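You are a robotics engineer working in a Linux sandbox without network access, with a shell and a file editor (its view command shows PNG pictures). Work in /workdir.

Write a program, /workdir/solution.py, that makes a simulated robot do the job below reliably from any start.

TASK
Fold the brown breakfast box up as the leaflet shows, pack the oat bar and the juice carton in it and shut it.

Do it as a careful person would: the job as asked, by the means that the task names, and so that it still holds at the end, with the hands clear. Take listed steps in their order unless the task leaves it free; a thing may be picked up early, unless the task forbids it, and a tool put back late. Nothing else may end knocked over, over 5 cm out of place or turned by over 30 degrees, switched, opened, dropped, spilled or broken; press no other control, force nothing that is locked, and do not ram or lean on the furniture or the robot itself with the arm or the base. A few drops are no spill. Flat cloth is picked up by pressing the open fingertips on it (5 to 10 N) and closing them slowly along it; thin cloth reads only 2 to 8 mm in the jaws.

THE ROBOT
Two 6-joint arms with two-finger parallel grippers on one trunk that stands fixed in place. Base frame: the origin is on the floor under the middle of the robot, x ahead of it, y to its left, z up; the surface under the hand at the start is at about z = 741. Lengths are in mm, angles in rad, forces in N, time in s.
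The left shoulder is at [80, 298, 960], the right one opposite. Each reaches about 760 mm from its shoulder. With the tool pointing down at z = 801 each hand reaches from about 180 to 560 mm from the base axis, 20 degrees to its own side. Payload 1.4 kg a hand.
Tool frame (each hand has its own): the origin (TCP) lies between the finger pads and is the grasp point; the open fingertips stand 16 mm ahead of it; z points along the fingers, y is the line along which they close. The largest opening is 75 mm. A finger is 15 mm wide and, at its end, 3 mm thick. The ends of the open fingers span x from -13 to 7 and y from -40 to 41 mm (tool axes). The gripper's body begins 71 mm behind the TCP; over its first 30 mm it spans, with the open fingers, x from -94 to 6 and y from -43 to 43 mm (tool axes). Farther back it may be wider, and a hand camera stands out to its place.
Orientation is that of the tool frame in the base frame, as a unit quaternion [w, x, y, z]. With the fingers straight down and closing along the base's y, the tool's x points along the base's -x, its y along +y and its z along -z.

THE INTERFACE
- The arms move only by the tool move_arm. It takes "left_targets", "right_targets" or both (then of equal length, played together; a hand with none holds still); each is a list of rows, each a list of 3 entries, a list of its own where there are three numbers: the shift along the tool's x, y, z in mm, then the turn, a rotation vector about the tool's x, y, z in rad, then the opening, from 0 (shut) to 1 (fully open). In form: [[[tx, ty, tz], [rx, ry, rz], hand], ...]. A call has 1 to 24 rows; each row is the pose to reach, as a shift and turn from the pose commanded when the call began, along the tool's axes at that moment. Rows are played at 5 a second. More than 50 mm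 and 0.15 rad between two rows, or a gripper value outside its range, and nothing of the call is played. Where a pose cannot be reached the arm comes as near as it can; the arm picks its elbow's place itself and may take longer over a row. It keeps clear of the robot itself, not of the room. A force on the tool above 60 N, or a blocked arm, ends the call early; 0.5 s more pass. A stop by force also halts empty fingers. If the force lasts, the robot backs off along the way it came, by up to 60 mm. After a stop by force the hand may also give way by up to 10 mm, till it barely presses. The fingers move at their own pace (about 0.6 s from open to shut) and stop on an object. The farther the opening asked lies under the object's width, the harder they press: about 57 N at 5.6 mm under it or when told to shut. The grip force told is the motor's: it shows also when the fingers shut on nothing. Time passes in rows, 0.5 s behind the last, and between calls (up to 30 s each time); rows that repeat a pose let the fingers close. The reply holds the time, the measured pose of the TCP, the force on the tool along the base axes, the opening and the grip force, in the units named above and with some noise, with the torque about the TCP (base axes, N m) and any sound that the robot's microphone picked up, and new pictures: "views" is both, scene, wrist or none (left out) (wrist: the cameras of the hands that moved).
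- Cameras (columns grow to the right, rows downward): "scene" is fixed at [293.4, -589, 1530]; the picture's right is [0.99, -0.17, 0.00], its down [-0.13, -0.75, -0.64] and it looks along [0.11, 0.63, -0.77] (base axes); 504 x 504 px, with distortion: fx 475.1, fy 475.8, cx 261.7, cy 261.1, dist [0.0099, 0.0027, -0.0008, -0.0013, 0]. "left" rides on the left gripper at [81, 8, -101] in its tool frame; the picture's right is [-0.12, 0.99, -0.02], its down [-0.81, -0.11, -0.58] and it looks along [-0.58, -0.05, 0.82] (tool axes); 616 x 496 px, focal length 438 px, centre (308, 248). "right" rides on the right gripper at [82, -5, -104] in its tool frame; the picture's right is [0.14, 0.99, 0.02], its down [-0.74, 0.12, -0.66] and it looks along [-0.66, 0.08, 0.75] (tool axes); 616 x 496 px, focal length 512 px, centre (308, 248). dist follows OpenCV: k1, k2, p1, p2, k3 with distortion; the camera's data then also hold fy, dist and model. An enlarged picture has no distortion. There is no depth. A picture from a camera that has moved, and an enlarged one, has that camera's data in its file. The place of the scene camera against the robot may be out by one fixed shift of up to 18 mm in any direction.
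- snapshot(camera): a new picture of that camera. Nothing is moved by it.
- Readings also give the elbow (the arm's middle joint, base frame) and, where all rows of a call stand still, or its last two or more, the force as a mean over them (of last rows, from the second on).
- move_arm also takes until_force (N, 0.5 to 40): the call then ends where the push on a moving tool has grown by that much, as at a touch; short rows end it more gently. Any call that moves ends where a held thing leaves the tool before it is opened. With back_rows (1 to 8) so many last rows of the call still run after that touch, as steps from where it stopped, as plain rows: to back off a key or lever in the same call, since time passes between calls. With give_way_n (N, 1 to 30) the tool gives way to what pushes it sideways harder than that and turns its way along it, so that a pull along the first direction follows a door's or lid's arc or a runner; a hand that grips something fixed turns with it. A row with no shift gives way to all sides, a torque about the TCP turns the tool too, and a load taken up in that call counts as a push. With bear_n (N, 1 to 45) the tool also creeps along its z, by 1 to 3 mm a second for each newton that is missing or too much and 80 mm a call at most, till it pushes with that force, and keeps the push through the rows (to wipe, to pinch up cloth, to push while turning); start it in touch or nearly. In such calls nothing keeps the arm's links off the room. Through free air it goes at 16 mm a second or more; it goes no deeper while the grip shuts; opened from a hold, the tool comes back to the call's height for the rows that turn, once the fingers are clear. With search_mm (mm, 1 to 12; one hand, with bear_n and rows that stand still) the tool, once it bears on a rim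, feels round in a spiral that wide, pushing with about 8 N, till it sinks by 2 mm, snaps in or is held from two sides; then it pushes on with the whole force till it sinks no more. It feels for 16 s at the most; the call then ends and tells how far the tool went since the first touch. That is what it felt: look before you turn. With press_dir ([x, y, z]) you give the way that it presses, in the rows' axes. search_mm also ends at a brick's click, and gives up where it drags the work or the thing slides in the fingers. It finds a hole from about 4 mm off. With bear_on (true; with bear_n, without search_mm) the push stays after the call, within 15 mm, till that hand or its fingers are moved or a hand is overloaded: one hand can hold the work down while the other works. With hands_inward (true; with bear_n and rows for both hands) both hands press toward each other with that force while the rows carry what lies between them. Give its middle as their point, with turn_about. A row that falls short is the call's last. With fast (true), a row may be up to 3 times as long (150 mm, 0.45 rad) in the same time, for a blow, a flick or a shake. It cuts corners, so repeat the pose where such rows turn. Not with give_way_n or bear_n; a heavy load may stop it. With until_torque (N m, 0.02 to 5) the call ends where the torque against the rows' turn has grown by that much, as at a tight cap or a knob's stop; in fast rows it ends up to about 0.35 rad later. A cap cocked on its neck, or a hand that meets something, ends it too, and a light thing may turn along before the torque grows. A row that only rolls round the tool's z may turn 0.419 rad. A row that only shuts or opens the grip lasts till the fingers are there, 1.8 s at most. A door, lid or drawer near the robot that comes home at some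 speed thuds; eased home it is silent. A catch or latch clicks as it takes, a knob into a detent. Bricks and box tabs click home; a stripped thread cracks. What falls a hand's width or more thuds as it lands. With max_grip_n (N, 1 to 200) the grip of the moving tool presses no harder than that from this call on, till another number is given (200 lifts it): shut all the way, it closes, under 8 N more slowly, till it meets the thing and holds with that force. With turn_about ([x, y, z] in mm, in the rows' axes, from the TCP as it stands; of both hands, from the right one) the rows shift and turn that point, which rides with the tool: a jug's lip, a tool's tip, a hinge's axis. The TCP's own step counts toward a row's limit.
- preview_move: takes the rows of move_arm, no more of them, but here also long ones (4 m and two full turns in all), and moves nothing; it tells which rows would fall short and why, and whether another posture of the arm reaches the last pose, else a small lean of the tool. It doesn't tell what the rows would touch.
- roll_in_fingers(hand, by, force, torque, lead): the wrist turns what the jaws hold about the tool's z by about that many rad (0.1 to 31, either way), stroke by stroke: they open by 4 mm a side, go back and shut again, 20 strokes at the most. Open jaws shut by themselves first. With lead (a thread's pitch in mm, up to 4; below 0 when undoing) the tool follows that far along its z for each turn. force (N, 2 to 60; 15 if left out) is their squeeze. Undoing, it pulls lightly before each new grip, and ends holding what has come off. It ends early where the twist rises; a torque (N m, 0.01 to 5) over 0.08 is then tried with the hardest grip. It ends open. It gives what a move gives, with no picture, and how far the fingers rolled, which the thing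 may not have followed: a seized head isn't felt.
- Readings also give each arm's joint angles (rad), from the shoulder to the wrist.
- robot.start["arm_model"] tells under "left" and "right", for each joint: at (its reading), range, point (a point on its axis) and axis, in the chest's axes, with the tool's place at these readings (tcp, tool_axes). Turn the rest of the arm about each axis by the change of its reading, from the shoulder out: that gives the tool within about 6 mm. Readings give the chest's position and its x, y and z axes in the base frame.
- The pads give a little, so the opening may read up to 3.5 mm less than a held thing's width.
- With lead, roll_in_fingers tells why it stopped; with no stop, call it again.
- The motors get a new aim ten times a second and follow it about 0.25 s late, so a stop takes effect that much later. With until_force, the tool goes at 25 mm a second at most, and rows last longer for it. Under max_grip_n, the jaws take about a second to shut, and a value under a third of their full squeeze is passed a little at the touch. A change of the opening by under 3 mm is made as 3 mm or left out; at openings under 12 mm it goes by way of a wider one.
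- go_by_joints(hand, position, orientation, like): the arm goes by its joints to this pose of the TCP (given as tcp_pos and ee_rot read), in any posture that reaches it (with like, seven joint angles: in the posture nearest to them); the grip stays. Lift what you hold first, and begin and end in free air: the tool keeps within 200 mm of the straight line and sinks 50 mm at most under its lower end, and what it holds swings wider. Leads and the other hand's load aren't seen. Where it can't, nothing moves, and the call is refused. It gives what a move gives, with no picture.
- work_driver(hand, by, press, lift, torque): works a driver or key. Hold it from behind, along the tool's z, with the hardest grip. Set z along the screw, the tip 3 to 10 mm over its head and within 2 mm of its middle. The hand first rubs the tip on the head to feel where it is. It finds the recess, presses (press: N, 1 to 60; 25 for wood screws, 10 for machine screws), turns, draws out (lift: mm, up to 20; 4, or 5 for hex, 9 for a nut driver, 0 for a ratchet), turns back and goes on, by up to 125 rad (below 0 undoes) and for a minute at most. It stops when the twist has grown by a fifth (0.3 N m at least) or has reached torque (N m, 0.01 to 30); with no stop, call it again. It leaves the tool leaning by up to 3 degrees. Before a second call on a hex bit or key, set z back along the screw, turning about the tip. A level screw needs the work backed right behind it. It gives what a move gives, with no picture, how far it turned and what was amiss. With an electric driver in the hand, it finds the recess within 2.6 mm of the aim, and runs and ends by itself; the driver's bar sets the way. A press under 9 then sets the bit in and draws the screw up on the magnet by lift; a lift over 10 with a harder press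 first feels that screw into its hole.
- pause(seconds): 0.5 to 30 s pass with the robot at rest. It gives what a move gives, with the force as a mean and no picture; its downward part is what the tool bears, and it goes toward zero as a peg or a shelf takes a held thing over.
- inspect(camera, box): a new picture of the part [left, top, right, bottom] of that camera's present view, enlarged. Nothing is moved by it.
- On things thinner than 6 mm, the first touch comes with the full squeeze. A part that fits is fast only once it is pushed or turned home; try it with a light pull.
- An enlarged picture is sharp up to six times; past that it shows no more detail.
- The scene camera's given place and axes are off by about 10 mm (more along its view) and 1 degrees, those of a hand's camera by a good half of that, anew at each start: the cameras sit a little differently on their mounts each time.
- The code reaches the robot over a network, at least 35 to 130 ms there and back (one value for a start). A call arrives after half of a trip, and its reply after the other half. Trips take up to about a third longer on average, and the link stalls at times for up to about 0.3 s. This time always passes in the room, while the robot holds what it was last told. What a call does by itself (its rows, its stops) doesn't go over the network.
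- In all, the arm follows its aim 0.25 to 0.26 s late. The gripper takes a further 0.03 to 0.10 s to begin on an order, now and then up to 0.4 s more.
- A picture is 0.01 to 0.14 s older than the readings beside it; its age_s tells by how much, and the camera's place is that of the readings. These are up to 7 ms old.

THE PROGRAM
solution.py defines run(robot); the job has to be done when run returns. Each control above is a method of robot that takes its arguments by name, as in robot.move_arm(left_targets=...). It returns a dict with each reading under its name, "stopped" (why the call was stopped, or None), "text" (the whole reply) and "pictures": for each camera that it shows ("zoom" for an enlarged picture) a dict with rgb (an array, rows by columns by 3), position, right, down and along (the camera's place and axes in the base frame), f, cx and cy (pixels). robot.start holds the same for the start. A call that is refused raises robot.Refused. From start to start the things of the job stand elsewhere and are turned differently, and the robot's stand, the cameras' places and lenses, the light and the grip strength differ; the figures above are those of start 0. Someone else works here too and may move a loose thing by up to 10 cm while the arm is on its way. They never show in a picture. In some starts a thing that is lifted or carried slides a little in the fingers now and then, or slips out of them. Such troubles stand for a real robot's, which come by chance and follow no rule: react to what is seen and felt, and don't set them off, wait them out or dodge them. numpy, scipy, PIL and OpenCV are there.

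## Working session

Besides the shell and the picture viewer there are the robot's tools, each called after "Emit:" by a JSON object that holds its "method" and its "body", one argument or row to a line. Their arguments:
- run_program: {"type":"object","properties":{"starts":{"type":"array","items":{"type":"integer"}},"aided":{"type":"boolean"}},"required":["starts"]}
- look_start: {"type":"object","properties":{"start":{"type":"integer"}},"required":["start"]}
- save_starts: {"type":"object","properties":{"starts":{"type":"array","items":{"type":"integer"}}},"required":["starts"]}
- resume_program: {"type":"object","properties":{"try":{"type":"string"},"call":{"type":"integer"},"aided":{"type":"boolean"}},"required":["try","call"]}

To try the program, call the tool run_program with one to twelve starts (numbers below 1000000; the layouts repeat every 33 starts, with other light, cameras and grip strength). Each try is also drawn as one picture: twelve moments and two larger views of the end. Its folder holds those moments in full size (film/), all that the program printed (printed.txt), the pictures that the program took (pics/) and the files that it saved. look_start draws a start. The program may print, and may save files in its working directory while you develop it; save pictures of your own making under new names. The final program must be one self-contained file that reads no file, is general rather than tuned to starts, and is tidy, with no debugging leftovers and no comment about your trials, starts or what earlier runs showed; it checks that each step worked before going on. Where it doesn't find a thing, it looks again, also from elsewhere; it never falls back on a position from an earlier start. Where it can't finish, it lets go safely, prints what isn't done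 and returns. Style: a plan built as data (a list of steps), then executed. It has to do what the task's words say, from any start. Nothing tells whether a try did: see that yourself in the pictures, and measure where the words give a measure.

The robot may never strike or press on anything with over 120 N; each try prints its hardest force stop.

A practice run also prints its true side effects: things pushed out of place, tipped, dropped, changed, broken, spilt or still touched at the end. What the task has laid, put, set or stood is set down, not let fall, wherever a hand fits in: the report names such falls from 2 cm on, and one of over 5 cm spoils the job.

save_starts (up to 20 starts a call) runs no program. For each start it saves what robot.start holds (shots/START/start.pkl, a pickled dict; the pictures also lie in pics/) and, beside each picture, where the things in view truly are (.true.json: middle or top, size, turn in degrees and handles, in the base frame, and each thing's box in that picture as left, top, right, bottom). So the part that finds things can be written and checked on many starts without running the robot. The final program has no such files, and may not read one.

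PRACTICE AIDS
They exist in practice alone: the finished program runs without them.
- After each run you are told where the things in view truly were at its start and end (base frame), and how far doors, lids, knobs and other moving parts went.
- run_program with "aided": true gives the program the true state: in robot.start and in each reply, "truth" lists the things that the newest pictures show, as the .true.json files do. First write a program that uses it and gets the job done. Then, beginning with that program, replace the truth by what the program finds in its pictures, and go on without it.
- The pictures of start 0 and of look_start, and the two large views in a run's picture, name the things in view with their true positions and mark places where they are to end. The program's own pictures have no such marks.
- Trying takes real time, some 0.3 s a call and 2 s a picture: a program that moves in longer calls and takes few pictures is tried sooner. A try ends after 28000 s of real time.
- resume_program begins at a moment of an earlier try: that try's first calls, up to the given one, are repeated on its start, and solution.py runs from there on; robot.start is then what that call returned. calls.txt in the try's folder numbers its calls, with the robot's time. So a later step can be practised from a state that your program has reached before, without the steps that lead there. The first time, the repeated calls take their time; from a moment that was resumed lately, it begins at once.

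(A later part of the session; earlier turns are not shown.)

Emit:
{"method": "resume_program", "body": {
  "try": "140_start75",
  "call": 111
}}

```text
start 75: the program ran to its end; ended at 275 s after 9 calls; force stops 0; side effects: togo juice broken; picture: runs/155_start75/film.png
truly, at the start (base frame, mm): brown breakfast box middle [447.0, 127.0, 738.0], turned -131.0 degrees; oat bar middle [456.0, 507.0, 745.0], turned -110.0 degrees; brown breakfast box inside top [450.0, 124.0, 739.0], turned -131.0 degrees; juice carton middle [432.0, -228.0, 752.0], turned -33.0 degrees; brown breakfast box right inner wall middle [302.0, -36.0, 738.0], turned to 0.0 degrees (shut 90.0, open 0.0); brown breakfast box right wall top middle [327.0, -8.0, 738.0], turned to 0.0 degrees (shut 90.0, open 0.0); brown breakfast box right outer wall middle [352.0, 20.0, 738.0], turned to 0.0 degrees (shut 90.0, open 0.0); brown breakfast box right front ear middle [283.0, 92.0, 738.0], turned to -0.0 degrees (shut 90.0, open 0.0); brown breakfast box right back ear middle [432.0, -40.0, 738.0], turned to 0.0 degrees (shut 90.0, open 0.0); brown breakfast box front wall middle [371.0, 194.0, 738.0], turned to 0.0 degrees (shut 90.0, open 0.0); brown breakfast box right lid wing middle [516.0, -99.0, 738.0], turned to 0.0 degrees (shut 90.0, open 0.0); brown breakfast box back wall middle [523.0, 60.0, 738.0], turned to -0.0 degrees (shut 90.0, open 0.0); brown breakfast box lid middle [597.0, -6.0, 738.0], turned to 0.0 degrees (shut 90.0, open 0.0); brown breakfast box left front ear middle [461.0, 294.0, 738.0], turned to -0.0 degrees (shut 90.0, open 0.0); brown breakfast box left outer wall middle [541.0, 234.0, 738.0], turned to 0.0 degrees (shut 90.0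, open 0.0)
truly, at the end (base frame, mm): brown breakfast box middle [447.0, 127.0, 738.0], turned -131.0 degrees; oat bar middle [394.0, 362.0, 745.0], turned -169.0 degrees; brown breakfast box inside top [450.0, 124.0, 739.0], turned -131.0 degrees; juice carton middle [432.0, -228.0, 752.0], turned -33.0 degrees; brown breakfast box right lid wing middle [516.0, -99.0, 738.0], turned to 0.0 degrees (shut 90.0, open 0.0); brown breakfast box left front ear middle [461.0, 294.0, 738.0], turned to -0.0 degrees (shut 90.0, open 0.0); brown breakfast box right back ear middle [432.0, -40.0, 738.0], turned to 0.0 degrees (shut 90.0, open 0.0); brown breakfast box front wall middle [371.0, 194.0, 738.0], turned to 0.0 degrees (shut 90.0, open 0.0); brown breakfast box right inner wall middle [302.0, -36.0, 738.0], turned to 0.0 degrees (shut 90.0, open 0.0); brown breakfast box right wall top middle [327.0, -8.0, 738.0], turned to 0.0 degrees (shut 90.0, open 0.0); brown breakfast box left outer wall middle [541.0, 234.0, 738.0], turned to 0.0 degrees (shut 90.0, open 0.0); brown breakfast box right outer wall middle [352.0, 20.0, 738.0], turned to 0.0 degrees (shut 90.0, open 0.0); brown breakfast box left wall top middle [567.0, 263.0, 738.0], turned to 0.0 degrees (shut 90.0, open 0.0); brown breakfast box lid middle [597.0, -6.0, 738.0], turned to 0.0 degrees (shut 90.0, open 0.0); brown breakfast box left inner wall middle [591.0, 291.0, 738.0], turned to 0.0 degrees (shut 90.0, open 0.0); brown breakfast box tuck flap middle [669.0, -69.0, 738.0], turned to -0.0 degrees (shut 90.0, open 0.0)
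truly, parts that move: brown breakfast box right inner wall turns from 90 (shut) to 0 (open) degrees: 0 at the start, 0 to 0 on the way, 0 at the end; brown breakfast box right wall top turns from 90 (shut) to 0 (open) degrees: 0 at the start, 0 to 0 on the way, 0 at the end; brown breakfast box right outer wall turns from 90 (shut) to 0 (open) degrees: 0 at the start, 0 to 0 on the way, 0 at the end; brown breakfast box right front ear turns from 90 (shut) to 0 (open) degrees: -0 at the start, -0 to -0 on the way, -0 at the end; brown breakfast box right back ear turns from 90 (shut) to 0 (open) degrees: 0 at the start, 0 to 0 on the way, 0 at the end; brown breakfast box front wall turns from 90 (shut) to 0 (open) degrees: 0 at the start, 0 to 0 on the way, 0 at the end; brown breakfast box right lid wing turns from 90 (shut) to 0 (open) degrees: 0 at the start, 0 to 0 on the way, 0 at the end; brown breakfast box back wall turns from 90 (shut) to 0 (open) degrees: -0 at the start, -0 to -0 on the way, -0 at the end
45 45.2 2|(46.4) 45.0 0 1.8sCRACK
```

```bash
cd /workdir && wc -l src/*.py && cat src/g_prepare.py
```

```text
   120 src/a_geom.py
    94 src/b_box.py
   371 src/c_arm.py
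   364 src/d_see.py
   109 src/e_items.py
   178 src/f_job.py
   293 src/g_prepare.py
   170 src/h_walls.py
   172 src/i_sides.py
    82 src/j_pack.py
   180 src/k_lid.py
    62 src/z_plan.py
  2195 total


# ------------------------------------------------------------------------------ getting ready

# For the right hand: where its camera stands and which way it looks.
SURVEY = [(350, -220, -85), (250, -350, -10), (230, -150, 15), (300, -300, 80)]
# For the right hand: the offset of the point looked at, swing, way of the lean, lean, distance.
TOUR = [(90, 0, 90, 35, 40, 290), (90, 0, 60, 70, 20, 340), (90, 0, 90, 0, 50, 290), (0, 0, 80, 0, 30, 320),
        (0, -110, 60, -70, 50, 280), (60, 0, 90, -70, 50, 280), (0, -60, 0, -30, 10, 330), (60, 0, -90, -70, 20, 300),
        (60, 0, -90, 0, 0, 320), (90, 0, -90, 0, 40, 290), (0, -110, -90, 35, 50, 280), (0, -110, -30, 70, 50, 330),
        (0, 40, -90, 70, 55, 280)]

# For the right hand: where a thing may wait, the best place first.
ASIDE = [(585, -335), (500, -370), (400, -370), (520, -440), (400, -480)]
GENTLE = 4  # the grip on the things to pack
GIVE = 4.5  # N for each mm that they give in it


def survey(job, side):
    views = []
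    for x, y, way in SURVEY:
        job.fly(side, shift(x + 80 * cos(way), side * (y + 80 * sin(way)), 975) @ aim(180 + side * way, 180, 3), FULL)
        views.append(job.view(side))
    job.rest(side)
    return views


def learn_the_place(job):
    """Finds the flat blank and the two things, and calibrates both arms on the blank."""
    for side in sorted(NAMES, key=lambda side: side * job.arms[side].goal[1, 3]):
        job.rest(side)
    views = {side: survey(job, side) for side in NAMES}
    for side, camera in job.cameras.items():
        camera.learn_white(views[side])
    rough, _ = find_flat(views[1] + views[-1], shift(380, 0, 740), 280, range(-180, 180, 4))
    calibration = Calibration(list(job.cameras.values()), rough)
    middle = apply(rough, (0, 40, 0))
    for side, camera in job.cameras.items():
        for dx, dy, *way in TOUR:
            point = np.clip(middle[0], 370, 410) + dx, side * (np.clip(side * middle[1] - 60, -150, 30) + dy), 740
            if job.face(side, np.array(point), *way):
                views[side].append(job.view(side))
                calibration.add(views[side][-1])
        job.rest(side)
        camera.arm.learn_lag(views[side])
    if min(map(calibration.agreeing, job.cameras.values())) < 7:
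        raise Trouble("the views of the blank do not agree")
    job.box, job.level = Box(calibration.place), calibration.place[2, 3]
    job.near, job.far = apply(job.box.pose, RIM_POINT)[:, 0].min() + 10, max(farthest(job.box.pose) + 8, 630)
    for arm in job.arms.values():
        arm.goal = arm.base @ arm.tool(arm.true_joints(arm.wanted)) @ TIP
    for view in views[1] + views[-1]:
        view.pose = view.camera.pose(view)
    for item in job.items.values():
        guess_item(job, item, views[1] + views[-1])


def farthest(pose):
    return apply(pose, RIM_POINT)[:, 0].max()


def guess_item(job, item, views):
    """Takes the place that the most views agree on."""
    spots = [spot for view in views if (spot := item.spot(view, job.level))]
    if spots:
        def backing(spot):
            return sum(merit * max(0, 1 - norm(place - spot[1]) / 70) for merit, place, _ in spots)
        item.pose = shift(*max(spots, key=backing)[1])
    return bool(spots)


def side_of(job, item):
    return 1 if item.pose[1, 3] < job.box.pose[1, 3] else -1


def find_item(job, item):
    """Measures a thing from close by, and looks round for it if it is not there."""
    for _ in range(4):
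        error = np.inf
        if item.pose is not None:
            side = side_of(job, item)
            views = [job.view(side) for swing in (55, -55) if job.face(side, item.pose[:3, 3], swing, distance=290)]
            error = item.measure(views, job.level)
        if error < 2.5:
            return
        if np.isinf(error):
            for side in job.free_sides():
                job.rest(side)
            guess_item(job, item, [view for side in job.free_sides() for view in survey(job, side)])
    raise Trouble(f"the {item.name} is not to be found")


def grip_pose(item, flip, lean, slant=0):
    """The fingertips' pose in a thing's own frame, for a shallow grip across its middle."""
    orientation = rz(flip) @ rx(slant) @ aim(0, 0, lean)
    height = max(6.5 + item.size[1] / 2 * abs(sin(slant)), item.size[2] - 15) + .1 * lean
    along = orientation[:3, 2]
    return shift(*(0, 0, item.size[2] / 2) + along * (height - item.size[2] / 2) / along[2]) @ orientation


def take(job, item, grip):
    """Grips a thing. Gives up, with the hand above it, if it has been moved meanwhile."""
    side, before = side_of(job, item), item.pose
    arm, opening = job.arms[side], min(item.size[1] + 24, FULL)
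    job.fly(side, before @ grip @ shift(z=-45), opening)
    if not item.seen_at(before, job.view(side), 9):
        return False
    job.go(side, grip, frame=before, speed=50)
    job.rig.settle(arm)
    clasp(job, side, item.size[1])
    if not holds(job, side, item):
        job.let_go(side, opening, 45)
        return False
    return True


def clasp(job, side, width):
    """Narrows the jaws bit by bit till they grip. Jaws that are told to shut may crush a carton, whatever their limit."""
    arm, opening = job.arms[side], width - .8
    for enough in np.linspace(GENTLE, GENTLE / 2, 8):
        job.go(side, At(), *[At(opening=opening + more) for more in (8, 3.2, 0)], dwell=3, max_grip_n=GENTLE)
        if arm.squeeze > enough:
            return
        opening = min(opening, arm.width + arm.squeeze / GIVE - 2)


def holds(job, side, item):
    arm = job.arms[side]
    return -8 < arm.width - item.size[1] < 14 and arm.squeeze > GENTLE / 3


def place_aside(job, side):
    """The best place beside the blank that it does not sweep over on its way to lying square."""
    places = [job.stand_at(x, y * side, job.bearing(side, (x, y * side))) for x, y in ASIDE]
    if job.box.angles["back wall"] > 45:
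        return places[0]
    card = np.vstack([apply(stage, RIM_POINT) for stage in squaring(job, np.linspace(0, 1, 12))])
    return max(places, key=lambda place: min((abs(apply(inv(place), card)[:, :2]) - (60, 26)).max(1).min(), 15))


def is_aside(job, item):
    place = place_aside(job, side_of(job, item))
    return apart(place, item.pose)[0] < 25 and abs(wrap(heading(item.pose) - heading(place), 180)) < 25


def way_aside(job, item, side):
    """A grip, and the places and height by which it takes a thing aside or, failing that, nearer to hand.

    A thing that can only be gripped askew is not lifted, but slid.
    """
    arm, options = job.arms[side], []
    router = Router(arm, job.arms[-side], job.blocks()[1:2], FULL)
    for flip, lean, slant in itertools.product((0, 180), (-22, -10, 5, 15, 22, 28, 35), (0, 7, -7, 14, -14, 21, -21)):
        grip, handy = grip_pose(item, flip, lean, slant), job.stand_at(440, -300 * side, 180 - flip)
        distance, angle = apart(item.pose, handy)
        goals = [(40, blend(item.pose, handy, 1 / max(1, distance / 110, angle / 60)))]
        goals += [(0, place_aside(job, side) @ rz(-flip))] * (abs(slant) < 10)
        for cost, goal in goals:
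            places = [blend(item.pose, goal, share) for share in np.linspace(0, 1, 6)]
            postures = [arm.solve(place @ grip @ shift(z=-back)) for place in places for back in (0, 50)]
            if all(q is not None and q[2] > .45 for q in postures):
                room = router.gaps(np.array(postures)).min()
                cost += 2 * abs(slant) + abs(lean - 12) / 3 + max(0, 20 - room)
                options += [(cost, grip, places, 18 * (abs(slant) < 10))] * bool(room > 0)
    if not options:
        raise Trouble(f"the {item.name} is out of reach")
    return min(options, key=lambda option: option[0])[1:]


def put_aside(job, name):
    """Moves a thing, just above the table, to where it is out of the way and easy to take."""
    item = job.items[name]
    for _ in range(7):
        find_item(job, item)
        side = side_of(job, item)
        if is_aside(job, item):
            return
        grip, places, lift = way_aside(job, item, side)
        if take(job, item, grip):
            carried = [At(place @ shift(z=lift) @ grip, force=(0, 0, item.weight * bool(lift))) for place in places]
            job.go(side, carried[0], *carried, frame=BASE, speed=80, laden=True)
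            job.go(side, places[-1] @ grip, frame=BASE, speed=30)
            job.let_go(side, FULL, 50)
            item.pose = places[-1]
    raise Trouble(f"the {name} is still in the way")


# Where a fingertip can move the blank: x, y, the way that it pushes, and how far off that way it can push.
TOP_SEATS = [(x, y, 0, 120) for y, row in ((-95, (-70, 0, 70)), (0, (-215, -140, 140, 215)), (100, (-70, 0, 70)),
                                           (205, (-120, 0, 120)), (290, (0,))) for x in row]
RIM_SEATS = [(side * x, y, 90 + side * (way - 90), spread) for side in NAMES for x, y, way, spread in (
    (70, -139, 90, 18), (171, -105, 180, 18), (171, -72, 135, 58), (232, -65, 92, 18), (254, 0, 180, 18),
    (232, 65, -92, 18), (171, 72, -135, 58), (161, 215, 180, 18), (96, 264, -145, 50), (50, 332, -90, 18))]


def look_at_blank(job):
    views = [job.view(side) for side in NAMES
             if job.face(side, apply(job.box.pose, (0, 40, 0)) - (0, 100 * side, 0), distance=320)]
    rough, _ = find_flat(views, job.box.pose, 140, range(-40, 41, 4))
    job.adopt(Fit(Box(job.stand_at(*rough[:2, 3], heading(rough))), views, (8, 8, .01, .01, .01, 3), idle=.5))


def squaring(job, shares):
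    """Poses of the blank on its way to lying square before the robot, clear of the leaflet's stand."""
    stages = [blend(job.box.pose, job.stand_at(min(job.far - 330, 325), 10, -91), share) for share in shares]
    limit = max(job.far, farthest(job.box.pose))
    return [shift(min(0, limit - farthest(stage))) @ stage for stage in stages]


def lies_square(job, leeway):
    distance, angle = apart(*squaring(job, (0, 1)))
    return distance < 10 * leeway and angle < 2.5 * leeway


def square_blank(job):
    """Slides the blank till it lies before the robot with its lid pointing away.

    Two fingertips press on top of it. Where they slip on the card, they push on its rim instead.
    """
    def travelled(start, end):
        return (apply(end, RIM_POINT) - apply(start, RIM_POINT)).ravel()

    look_at_blank(job)
    on_top, overshoot = True, 1.1
    for attempt in range(12):
        if lies_square(job, 1 + attempt / 5):
            return
        distance, angle = apart(*squaring(job, (0, 1)))
        stages = squaring(job, np.linspace(0, min(overshoot, 40 / max(angle, 1), 170 / distance), 6))
        paths = slide_paths(job, stages, on_top)
        job.rest(-1)
        for side, path in paths.items():
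            job.fly(side, path[0], 0)
        job.box.pose = stages[4]
        job.together(paths, frame=BASE, speed=55)
        look_at_blank(job)
        meant, made = travelled(stages[0], stages[-1]), travelled(stages[0], job.box.pose)
        followed = made @ meant / (meant @ meant)
        if followed < .4 and abs(meant).max() > 35:
            on_top, overshoot = not on_top, 1.1
        else:
            overshoot = 1 / np.clip(followed, .5, 1)
    raise Trouble("the blank does not slide into place")


def slide_paths(job, stages, on_top):
    """For both hands, waypoints that set a fingertip on or beside the blank, take it through the stages and leave it.

    Of the pairs of seats within reach, it takes the one that best overcomes the table's friction.
    """
    def wrench(point, force):
        (x, y, _), (fx, fy, _) = np.subtract(point, middle), force
        return fx, fy, (x * fy - y * fx) / radius

    def track(side, x, y, way, spread):
        def pose(stage, back=0, up=0):
            return shift(*apply(stage @ shift(x, y) @ rz(way), (-back, 0, height + up))) @ aim(yaw, bearing, lean)

        arm, points = job.arms[side], np.array([apply(stage, (x, y, 0)) for stage in stages])
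        bearing, lean = job.bearing(side, points[2]), np.interp(norm(points - arm.shoulder, axis=1).max(), (380, 520), (0, 20))
        yaw = bearing + 65 * side
        if not on_top:  # fingers that lie along a slit of the rim wedge in it
            yaw += np.clip(wrap(heading(stages[3]) + 90 - yaw, 180), -45, 45)
        poses = [pose(stages[0], run_up), *map(pose, stages)]
        postures = [arm.solve(each, SLACK) for each in poses]
        if any(q is None for q in postures) or points[:, 0].min() < job.near:
            return None
        if Router(arm, job.arms[-side], obstacles, 0).gaps(np.array(postures))[:, :-1].min() < 25:
            return None
        drags = unit(np.diff(np.vstack([2 * points[0] - points[1], points]), axis=0))
        inward = drags @ apply(rz(bearing), X)  # friction lifts a finger that is drawn in, and presses down one that is pushed out
        presses = np.full(len(drags), 7) if on_top else 1.7 + inward
        sliding = [At(each, force=pull * drag - press * Z) for each, drag, press in zip(poses[1:], drags, presses)]
        path = [pose(stages[0], run_up, 25), poses[0], At(poses[0], force=-presses[0] * Z), *sliding, sliding[-1],
                At(poses[-1], force=-presses[-1] * Z), pose(stages[-1], run_up), pose(stages[-1], run_up, 28)]
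        strain = max(norm(point[:2] - (400, stage[1, 3] * .6 - 190 * side)) for point, stage in zip(points, stages))
        pushes = [wrench((x, y, 0), apply(rz(way + off), X)) for off in (-spread, 0, spread)]
        return path, strain + 150 * (not on_top) * max(0, -inward.min()), pushes, arm.balls(np.array(postures), 0)

    def cost(pair):
        _, strains, pushes, (right, left) = zip(*pair)
        gap = (norm(right[:, :, None] - left[:, None], axis=-1) - BALLS[:, 4:5] - BALLS[:, 4]).min()
        lack = np.mean([nnls(np.vstack(pushes).T, need)[1] for need in needs])
        return sum(strains) + 100 * max(0, 55 - gap) + 2500 * lack

    seats, height, run_up, pull = (TOP_SEATS, 5, 0, 3.2) if on_top else (RIM_SEATS, 2, 18, 2)
    middle, radius, obstacles = np.array([0, 65, 0]), 150, job.blocks()[1:-len(PANELS)]
    steps = [inv(before) @ after for before, after in zip(stages[::2], stages[1::2])]
    needs = [unit(apply(step, middle) - middle + radius * rotvec(step)) for step in steps]
    pairs = list(itertools.product(*(filter(None, [track(side, *seat) for seat in seats]) for side in NAMES)))
    if not pairs:
        raise Trouble("the blank is out of reach")
    return {side: path for side, (path, *_) in zip(NAMES, min(pairs, key=cost))}
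```

```bash
cd /workdir && diff bak/s11/g_prepare.py src/g_prepare.py; cat src/j_pack.py; cat src/z_plan.py
```

```text
15a16
> GIVE = 4.5  # N for each mm that they give in it
105c106
<     if not item.seen_at(before, job.view(side), 6):
---
>     if not item.seen_at(before, job.view(side), 9):
109c110
<     job.go(side, At(opening=0), dwell=20, max_grip_n=GENTLE)
---
>     clasp(job, side, item.size[1])
113d113
<     job.go(side, At(opening=arm.width - 1.5))  # jaws that are told to shut would crush a thing that slips in them
114a115,124
> 
> 
> def clasp(job, side, width):
>     """Narrows the jaws bit by bit till they grip. Jaws that are told to shut may crush a carton, whatever their limit."""
>     arm, opening = job.arms[side], width - .8
>     for enough in np.linspace(GENTLE, GENTLE / 2, 8):
>         job.go(side, At(), *[At(opening=opening + more) for more in (8, 3.2, 0)], dwell=3, max_grip_n=GENTLE)
>         if arm.squeeze > enough:
>             return
>         opening = min(opening, arm.width + arm.squeeze / GIVE - 2)


# ----------------------------------------------------------------------------------- packing

def look_inside(job, side, item):
    """Finds the box anew. Gives the place in it where a thing shows, if it does."""
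    def own_points(view):
        """The points of the thing's colour that are not part of another thing's print."""
        own = item.seen_in(job.box, view)[:, :2]
        others = np.vstack([other.seen_in(job.box, view)[:, :2] for other in job.items.values() if other is not item])
        return own[(norm(own[:, None] - others, axis=-1) > 12).all(1)]

    steep, views = job.views_of(side, (-40 * side, 0, 20), [(0, 0, 0, 240)]), job.views_of(side, (0, 0, 20))
    job.refit(views)
    points = max(map(own_points, steep + views), key=len)
    return shift(*(points.min(0) + points.max(0)) / 2, THICK) if len(points) > 24 else None


def carry(job, side, item, way):
    """Takes a gripped thing along a way in the box frame. Where the arm is stopped, it brings the thing back."""
    arm = job.arms[side]
    try:
        job.go(side, *[At(pose, force=item.weight * Z) for pose in way], speed=70, laden=True)
        if not holds(job, side, item):
            raise Trouble(f"the {item.name} has slipped")
    except Trouble:
        if holds(job, side, item):
            arm.halt()
            nearest = np.argmin([apart(arm.goal, job.box.pose @ pose)[0] for pose in way])
            job.go(side, *way[nearest::-1], speed=50)
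        raise
    finally:
        item.pose = job.stand_at(*arm.goal[:2, 3], heading(arm.goal))


def pack(job, name, y, roll):
    """Lays a thing lengthwise in the box, at its own hand's end, while the other hand holds the box.

    The thing goes in rolled toward the front by `roll`, which keeps the hand off the open lid.
    """
    def at(x, y, z, roll=0):
        return shift(side * x, y, z + item.size[1] / 2 * abs(sin(roll))) @ rx(roll) @ rz(90 - 90 * side - flip) @ grip

    item = job.items[name]
    side = side_of(job, item)
    arm = job.arms[side]
    hold_side_wall(job, -side, 450, 90 * side, -90 - 25 * side)
    if apart(item.pose, job.box.pose)[0] < 220 and (place := look_inside(job, side, item)) is not None:
        item.pose = job.box.pose @ place
        return
    put_aside(job, name)
    flip = 180 * (cos(heading(item.pose) - job.bearing(side, item.pose[:3, 3])) < 0)
    grip, x = grip_pose(item, flip, 20), min(86 - item.size[0] / 2, 36)
    if not take(job, item, grip):
        raise Trouble(f"the {name} was not taken")

    start = inv(job.box.pose) @ arm.goal
    carry(job, side, item, [start, shift(z=18) @ start, at(270, 50, 20), at(250, -15, 30), at(190, -15, 90, roll),
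                            *[at(x, 0, 90, roll)] * 2, at(x, 0, 70, roll), at(x, y, 20, roll)])
    job.rig.settle(arm)
    job.go(side, at(x, y, THICK, roll), speed=30)
    job.go(side, At(opening=arm.width + 9), dwell=3)
    job.go(side, shift(z=20) @ arm.goal @ shift(z=-70), frame=BASE, speed=60, max_grip_n=200)
    if look_inside(job, side, item) is None:
        raise Trouble(f"the {name} does not show in the box")


def push_back(job, name):
    """Pushes a packed thing to the back wall, to make room before it."""
    def at(y, z):
        return shift(x, y, z) @ rx(np.interp(y, (-20, 25), (0, 12))) @ mirrored(side, aim(0, 0, 20))

    item, side = job.items[name], job.free_sides()[0]
    x, before = np.clip((inv(job.box.pose) @ item.pose)[:2, 3] - (0, 42), (-45, -52), (45, -20))
    job.reach(side, at(before, 90), 0)
    job.go(side, at(before, 10), speed=80)
    job.rig.settle(job.arms[side])
    job.go(side, At(at(60 - item.size[1], 10), force=.7 * Y), speed=50, dwell=3)
    job.go(side, at(-5, 12), at(-20, 90), speed=80)
    place = look_inside(job, side, item)
    if place is None or place[1, 3] < 25:
        raise Trouble(f"the {name} is not at the back wall")


# ---------------------------------------------------------------------------------- the plan

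# `creases` names those that may stand at any angle when the step has gone wrong.
Step = namedtuple("Step", "title action arguments creases", defaults=((), ()))

PLAN = [
    Step("find the things and calibrate", learn_the_place),
    Step("put the oat bar aside", put_aside, ["oat bar"]),
    Step("put the juice carton aside", put_aside, ["juice carton"]),
    Step("square the blank", square_blank),
    Step("lay the oat bar ready", put_aside, ["oat bar"]),
    Step("lay the juice carton ready", put_aside, ["juice carton"]),
    Step("raise the back wall", raise_back_wall, [], ["back wall", "right back ear"]),
    Step("hold the back wall upright", hold_back_wall, [], ["back wall"]),
    Step("raise the front wall", raise_front_wall, [], ["front wall", "right front ear"]),
    Step("crease the front wall", crease_front_wall, [], ["front wall"]),
    Step("fold the right back ear in", fold_ear, [1, 1], ["right back ear"]),
    Step("fold the right front ear in", fold_ear, [1, -1], ["right front ear"]),
    Step("roll the right side wall over its ears", close_side_wall, [1], side_parts(1)),
    Step("take the box by its right wall", hold_side_wall, [1, 425, 0, -90]),
    Step("fold the left back ear in", fold_ear, [-1, 1], ["left back ear"]),
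    Step("fold the left front ear in", fold_ear, [-1, -1], ["left front ear"]),
    Step("roll the left side wall over its ears", close_side_wall, [-1], side_parts(-1)),
    Step("pack the oat bar", pack, ["oat bar", 22, 14]),
    Step("push the oat bar to the back", push_back, ["oat bar"]),
    Step("pack the juice carton", pack, ["juice carton", -17, -4]),
    Step("fold the tuck flap", fold_flap, [], ["flap"]),
    Step("set the box down", set_box_down),
    Step("fold the wings into the box", fold_wings, [], ["lid", "right wing", "left wing"]),
    Step("tuck the flap in", tuck_flap, [], ["lid", "flap"]),
    Step("press the lid shut", press_lid, [], ["lid"]),
]
TRIES = 3


def carry_out(job, step):
    for attempt in range(1, TRIES + 1):
        try:
            if attempt > 1:
                job.recover(step.creases)
            return step.action(job, *step.arguments)
        except Trouble as trouble:
            print(f"Could not {step.title} (attempt {attempt}): {trouble}.")
    raise Trouble(f"could not {step.title}")


def run(robot):
    job = Job(robot)
    for number, step in enumerate(PLAN):
        try:
            carry_out(job, step)
        except Trouble:
            print("Not done: " + "; ".join(rest.title for rest in PLAN[number:]) + ".")
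            job.free_hands()
            break
    else:
        print("The box is folded, packed and shut.")
    for side in NAMES:
        with suppress(Trouble):
            job.rest(side)
```

```bash
cd /workdir && cat w/grips.py; cat solution.py; ls runs | tail -20; for r in runs/15[1-5]_start75; do echo == $r; ls $r; tail -n 12 $r/printed.txt | cut -c1-220; done
```

```text
def grip_test(job,cases,count=22):
    item=job.items['juice carton']
    for slant,yaw,up,g in cases:
        find_item(job,item);side=side_of(job,item);arm=job.arms[side]
        grip=way_aside(job,item,side)[0];opening=min(item.size[1]+24,FULL)
        def mv(o,n=1,**k):
            r=job.rig.call('move_arm',**{arm.name+'_targets':[[[0,0,0],[0,0,0],o/75]]*n},**k);return 'crack' in r['text']
        G=shift(z=up)@about(grip[:3,3],rz(yaw)@rx(slant))@grip
        job.fly(side,item.pose@G@shift(z=-45),opening)
        job.go(side,G,frame=item.pose,speed=50);job.rig.settle(arm);o=[]
        for i in range(count):
            c=mv(0,3,max_grip_n=g);o.append(f"{arm.width} {arm.squeeze:.0f}"+'CRACK'*c)
            if c:break
            mv(opening-9+i*.37,2)
        print(slant,yaw,up,g,':','|'.join(o))
        if c:break
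        job.let_go(side,FULL,50)
def run(robot):
    def mv(*O,**k):
        r=robot.move_arm(right_targets=[[[0,0,0],[0,0,0],o/75] for o in O],**k)
        return r['right_opening'],r['right_grip_force'],'CRACK'*('crack' in r['text']),r['time_s']
    mv(60,max_grip_n=4)
    for t,n in ((45,25),(44,25),(43,25),(42,25)):
        o=[]
        for i in range(n):
            mv(t+9,t+9);c=mv(t+6,t+6);b=mv(t+3,t+3);a=mv(t,t,t);o.append(f'({b[0]}) '*(abs(b[0]-t-3)>.3)+f'{a[0]} {a[1]:.0f}'+f' {a[3]-b[3]:.1f}s'*(a[3]-b[3]>1.5)+a[2]+b[2].lower())
            if a[2] or b[2]:break
        print(t,'|'.join(o))
        if a[2] or b[2]:break
140_start77
140_start81
140_start82
140_start84
140_start85
141_start75
142_start75
143_start75
144_start75
145_start75
146_start75
147_start75
148_start75
149_start75
150_start75
151_start75
152_start75
153_start75
154_start75
155_start75
== runs/151_start75
calls.txt
film
film.png
pics
printed.txt
solution.py
4 4.8 8.0 0.0
4 5.0 8.0 0.1
4 5.0 7.8 0.0
1 5.0 8.0 0.0
1 5.0 7.2 0.1
7.5 5.0 8.0 0.1
9 4.9 8.0 0.0
9 4.8 8.0 0.0
[(45.8, 44.8), (47.9, 44.8), (47.9, 44.8), (47.9, 44.8), (47.9, 44.8), (47.9, 43.9), (47.9, 44.8), (47.9, 44.8), (47.9, 43.9), (47.9, 43.9)]
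[(43.5, 43.9), (42.8, 43.9), (42.1, 40.9), (41.4, 40.9), (40.7, 40.9), (40.0, 40.9), (39.3, 37.8), (38.6, 37.8), (37.9, 37.8), (37.2, 37.8), (36.5, 36.9), (35.8, 36.9), (35.1, 33.8)]
taken
== runs/152_start75
calls.txt
film
film.png
pics
printed.txt
solution.py
0 9 1.3 58.7 0.0|2.4 40.7 0.1|3.6 25.6 0.1|4.7 5.3 0.0|5.9 0.0 17.9
0 14 0.9 65.9 0.1|2.0 48.1 0.0|3.2 30.0 0.0|4.3 14.2 0.0|5.5 0.0 0.1
0 200 1.4 0.0 43.0
20 1 1.1 61.8 0.0|2.2 43.7 0.1|3.4 28.7 0.1|4.5 19.8 0.1
20 2 1.3 57.0 0.1|2.5 42.0 0.0|3.6 23.9 0.1|4.8 18.1 0.1
20 4 1.1 62.5 0.0|2.2 44.6 0.0|3.3 26.6 0.0|4.5 20.5 0.0
20 4 1.3 59.7 0.0|2.4 41.6 0.0|3.5 23.6 0.1|4.7 20.5 0.1
20 4 1.3 60.0 0.0|2.4 42.0 0.0|3.6 23.9 0.0|4.8 21.1 0.0
20 7.5 1.5 56.8 0.1|2.6 42.0 0.1|3.7 23.9 0.1|4.9 20.9 0.1
20 9 0.9 62.9 0.1|2.0 45.0 0.0|3.2 29.1 0.0|4.3 20.9 0.0
20 14 1.8 50.9 0.1|3.0 33.1 0.0|4.1 21.1 0.1
20 200 0.8 19.9 0.2
== runs/153_start75
calls.txt
film
film.png
printed.txt
solution.py
48 (50.9 0.1) 46.9 0.0|48.1 0.5
47 (50.0 0.1) 46.9 0.1|46.9 0.1
46 (49.0 0.2) 46.0 0.1|46.0 0.1|46.0 0.0
45 (48.1 0.1) 45.2 1.5|44.1 8.6|45.0 0.0CRACK
== runs/154_start75
calls.txt
film
film.png
log.txt
m.png
o106_001.jpg
pics
printed.txt
solution.py
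state_101.pkl
state_119.pkl
state_last.pkl
7 6 0 4 : 47.9 5|47.7 4|48.1 2|46.7 7|42.8 1CRACK
done 32s
== runs/155_start75
calls.txt
film
film.png
printed.txt
solution.py
45 45.2 2|(46.4) 45.0 0 1.8sCRACK
```

```bash
cd /workdir && sed -n 235,371p src/c_arm.py
```

```text
    def __init__(self, robot):
        self.robot = robot
        self.arms = {side: Arm(side, robot.start) for side in NAMES}
        self.clicks = 0

    def call(self, control, **arguments):
        try:
            reply = getattr(self.robot, control)(**arguments)
        except self.robot.Refused as refusal:
            raise Trouble(f"{control} was refused: {refusal}") from refusal
        if "left_tcp_pos" in reply:
            for arm in self.arms.values():
                arm.read(reply)
        self.clicks += sum(line.count("click") for line in reply["text"].splitlines() if line.startswith("heard"))
        return reply

    def play(self, rows, laden=False, **options):
        """Sends {arm: [(joint command, opening), ...]} to the robot. `laden` tells that a thing is carried.

        The robot also stops where card merely slides off a finger. The rows then go on from there.
        """
        stops = 0
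        while any(rows.values()):
            targets = {}
            for arm, steps in rows.items():
                start = inv(arm.tool(arm.command))
                moves = [(start @ arm.tool(q), opening) for q, opening in steps[:24]]
                targets[f"{arm.name}_targets"] = [[move[:3, 3].tolist(), rotvec(move).tolist(), opening / FULL]
                                                  for move, opening in moves]
            reply = self.call("move_arm", **targets, **options)
            reason = reply["stopped"]
            if not reason:
                for arm, steps in rows.items():
                    arm.command = steps[:24][-1][0]
                short = [arm for arm in rows if f"{arm.name} hand out of reach" in reply["text"]]
                if short:
                    self.lose_step(short)
                    self.give_up(rows, "a pose was out of reach")
                rows = {arm: steps[24:] for arm, steps in rows.items()}
                continue
            slid, stops = re.search(r"row (\d+).*held thing", reason), stops + 1
            first, count = int(slid[1]) - 1 if slid else 0, max(map(len, rows.values()))
            rows = {arm: rows.get(arm, [(arm.command, arm.opening)] * count)[first:] for arm in self.arms.values()}
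            self.lose_step(rows)
            lost = any(f"{arm.name} hand" in reason and steps[0][1] == 0 and not 1.3 < arm.width < 11
                       for arm, steps in rows.items())
            if not slid or lost or laden or stops > 8:
                self.give_up(rows, reason.split(";")[0])
            lead_in = {arm: [] for arm in rows}
            self.extend(lead_in, {arm: steps[0][0] for arm, steps in rows.items()})
            rows = {arm: [(q, steps[0][1]) for q, _ in lead_in[arm]] + steps for arm, steps in rows.items()}

    @staticmethod
    def lose_step(arms):
        """Notes that arms no longer follow their last command, but hold where they are."""
        for arm in arms:
            arm.command, arm.in_step = arm.q, False

    @staticmethod
    def give_up(arms, reason):
        for arm in arms:
            arm.halt()
        raise Trouble(reason)

    @staticmethod
    def extend(rows, commands):
        """Adds one command for each arm to the rows, in as many rows as the robot needs for it."""
        last = {arm: rows[arm][-1][0] if rows[arm] else arm.command for arm in rows}
        steps = np.array([apart(arm.tool(last[arm]), arm.tool(commands[arm])) for arm in rows])
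        count = int((steps / (46, 8)).max()) + 1
        for arm in rows:
            rows[arm] += [(q, arm.opening) for q in np.linspace(last[arm], commands[arm], count + 1)[1:]]

    def move(self, paths, frame, speed=150, dwell=0, **options):
        """Takes arms together along straight lines through their waypoints, given in a frame."""
        rows = {arm: [] for arm in paths}
        for index in range(max(map(len, paths.values()))):
            legs, seconds = {}, 0
            for arm, path in paths.items():
                point = path[min(index, len(path) - 1)]
                point = point if isinstance(point, At) else At(point)
                goal = arm.goal if point.pose is None else frame @ point.pose
                wrench = np.r_[frame[:3, :3] @ point.force, frame[:3, :3] @ point.moment]
                arm.opening = arm.opening if point.opening is None else float(point.opening)
                legs[arm] = arm.goal, goal, arm.wrench, wrench
                distance, angle = apart(arm.goal, goal)
                seconds = max(seconds, distance / speed, angle / 35, norm((wrench - arm.wrench)[:3]) / 20)
            for share in np.linspace(0, 1, max(1, int(np.ceil(5 * seconds - .01))) + 1)[1:]:
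                commands = {}
                for arm, (start, goal, before, after) in legs.items():
                    arm.goal = blend(start, goal, share)
                    q = arm.solve(arm.goal, SLACK)
                    if q is None:
                        raise Trouble(f"the {arm.name} arm cannot reach {arm.goal[:3, 3].round()}")
                    commands[arm] = arm.order(q, before + share * (after - before))
                self.extend(rows, commands)
        self.play({arm: steps + steps[-1:] * dwell for arm, steps in rows.items()}, **options)

    def resume_step(self, arm):
        """Gives an arm in free air an absolute command, so that the relative ones add up again."""
        tool = arm.tool(arm.command)
        self.call("go_by_joints", hand=arm.name, position=tool[:3, 3].tolist(),
                  orientation=np.roll(Rotation.from_matrix(tool[:3, :3]).as_quat(), 1).tolist(),
                  like=np.insert(arm.command, 2, 0).tolist())
        arm.in_step = True

    def travel(self, arm, tip, blocks, opening=None):
        """Takes an arm through free air to a pose, round the blocks and the other arm."""
        end = arm.solve(tip, SLACK)
        if end is None:
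            raise Trouble(f"the {arm.name} arm cannot reach {tip[:3, 3].round()}")
        opening = arm.opening if opening is None else float(opening)
        router = Router(arm, self.arms[-arm.side], blocks, max(opening, arm.opening))
        route = router.route(arm.wanted, end)
        if not arm.in_step:
            self.resume_step(arm)
        rows, arm.opening, arm.goal, arm.trim = {arm: []}, opening, tip, np.zeros(6)
        for via in route:
            start = arm.wanted
            count = int(max(router.length(start, via) / 26, norm(via - start) / .1)) + 3
            for share in (1 - cos(np.linspace(0, 180, count)[1:])) / 2:
                self.extend(rows, {arm: arm.order(start + share * (via - start), np.zeros(6))})
        self.play({arm: rows[arm] + rows[arm][-1:]})

    def settle(self, arm):
        """Works off what a hand still lacks of its goal."""
        for _ in range(2):
            error = arm.lack()
            if arm.off_goal() < .8:
                return
            off = abs(error) > np.array([1, 1, 1, 2, 2, 6]) * 1.2e-3
            onward = np.sign(error) * arm.motion > .9
            arm.motion = np.where(off, np.sign(error), arm.motion)
            fresh = np.where(onward, arm.command + error, arm.order(arm.wanted, arm.wrench))
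            rows = {arm: []}
            self.extend(rows, {arm: np.where(off, fresh, arm.command)})
            self.play({arm: rows[arm] + rows[arm][-1:]})
```

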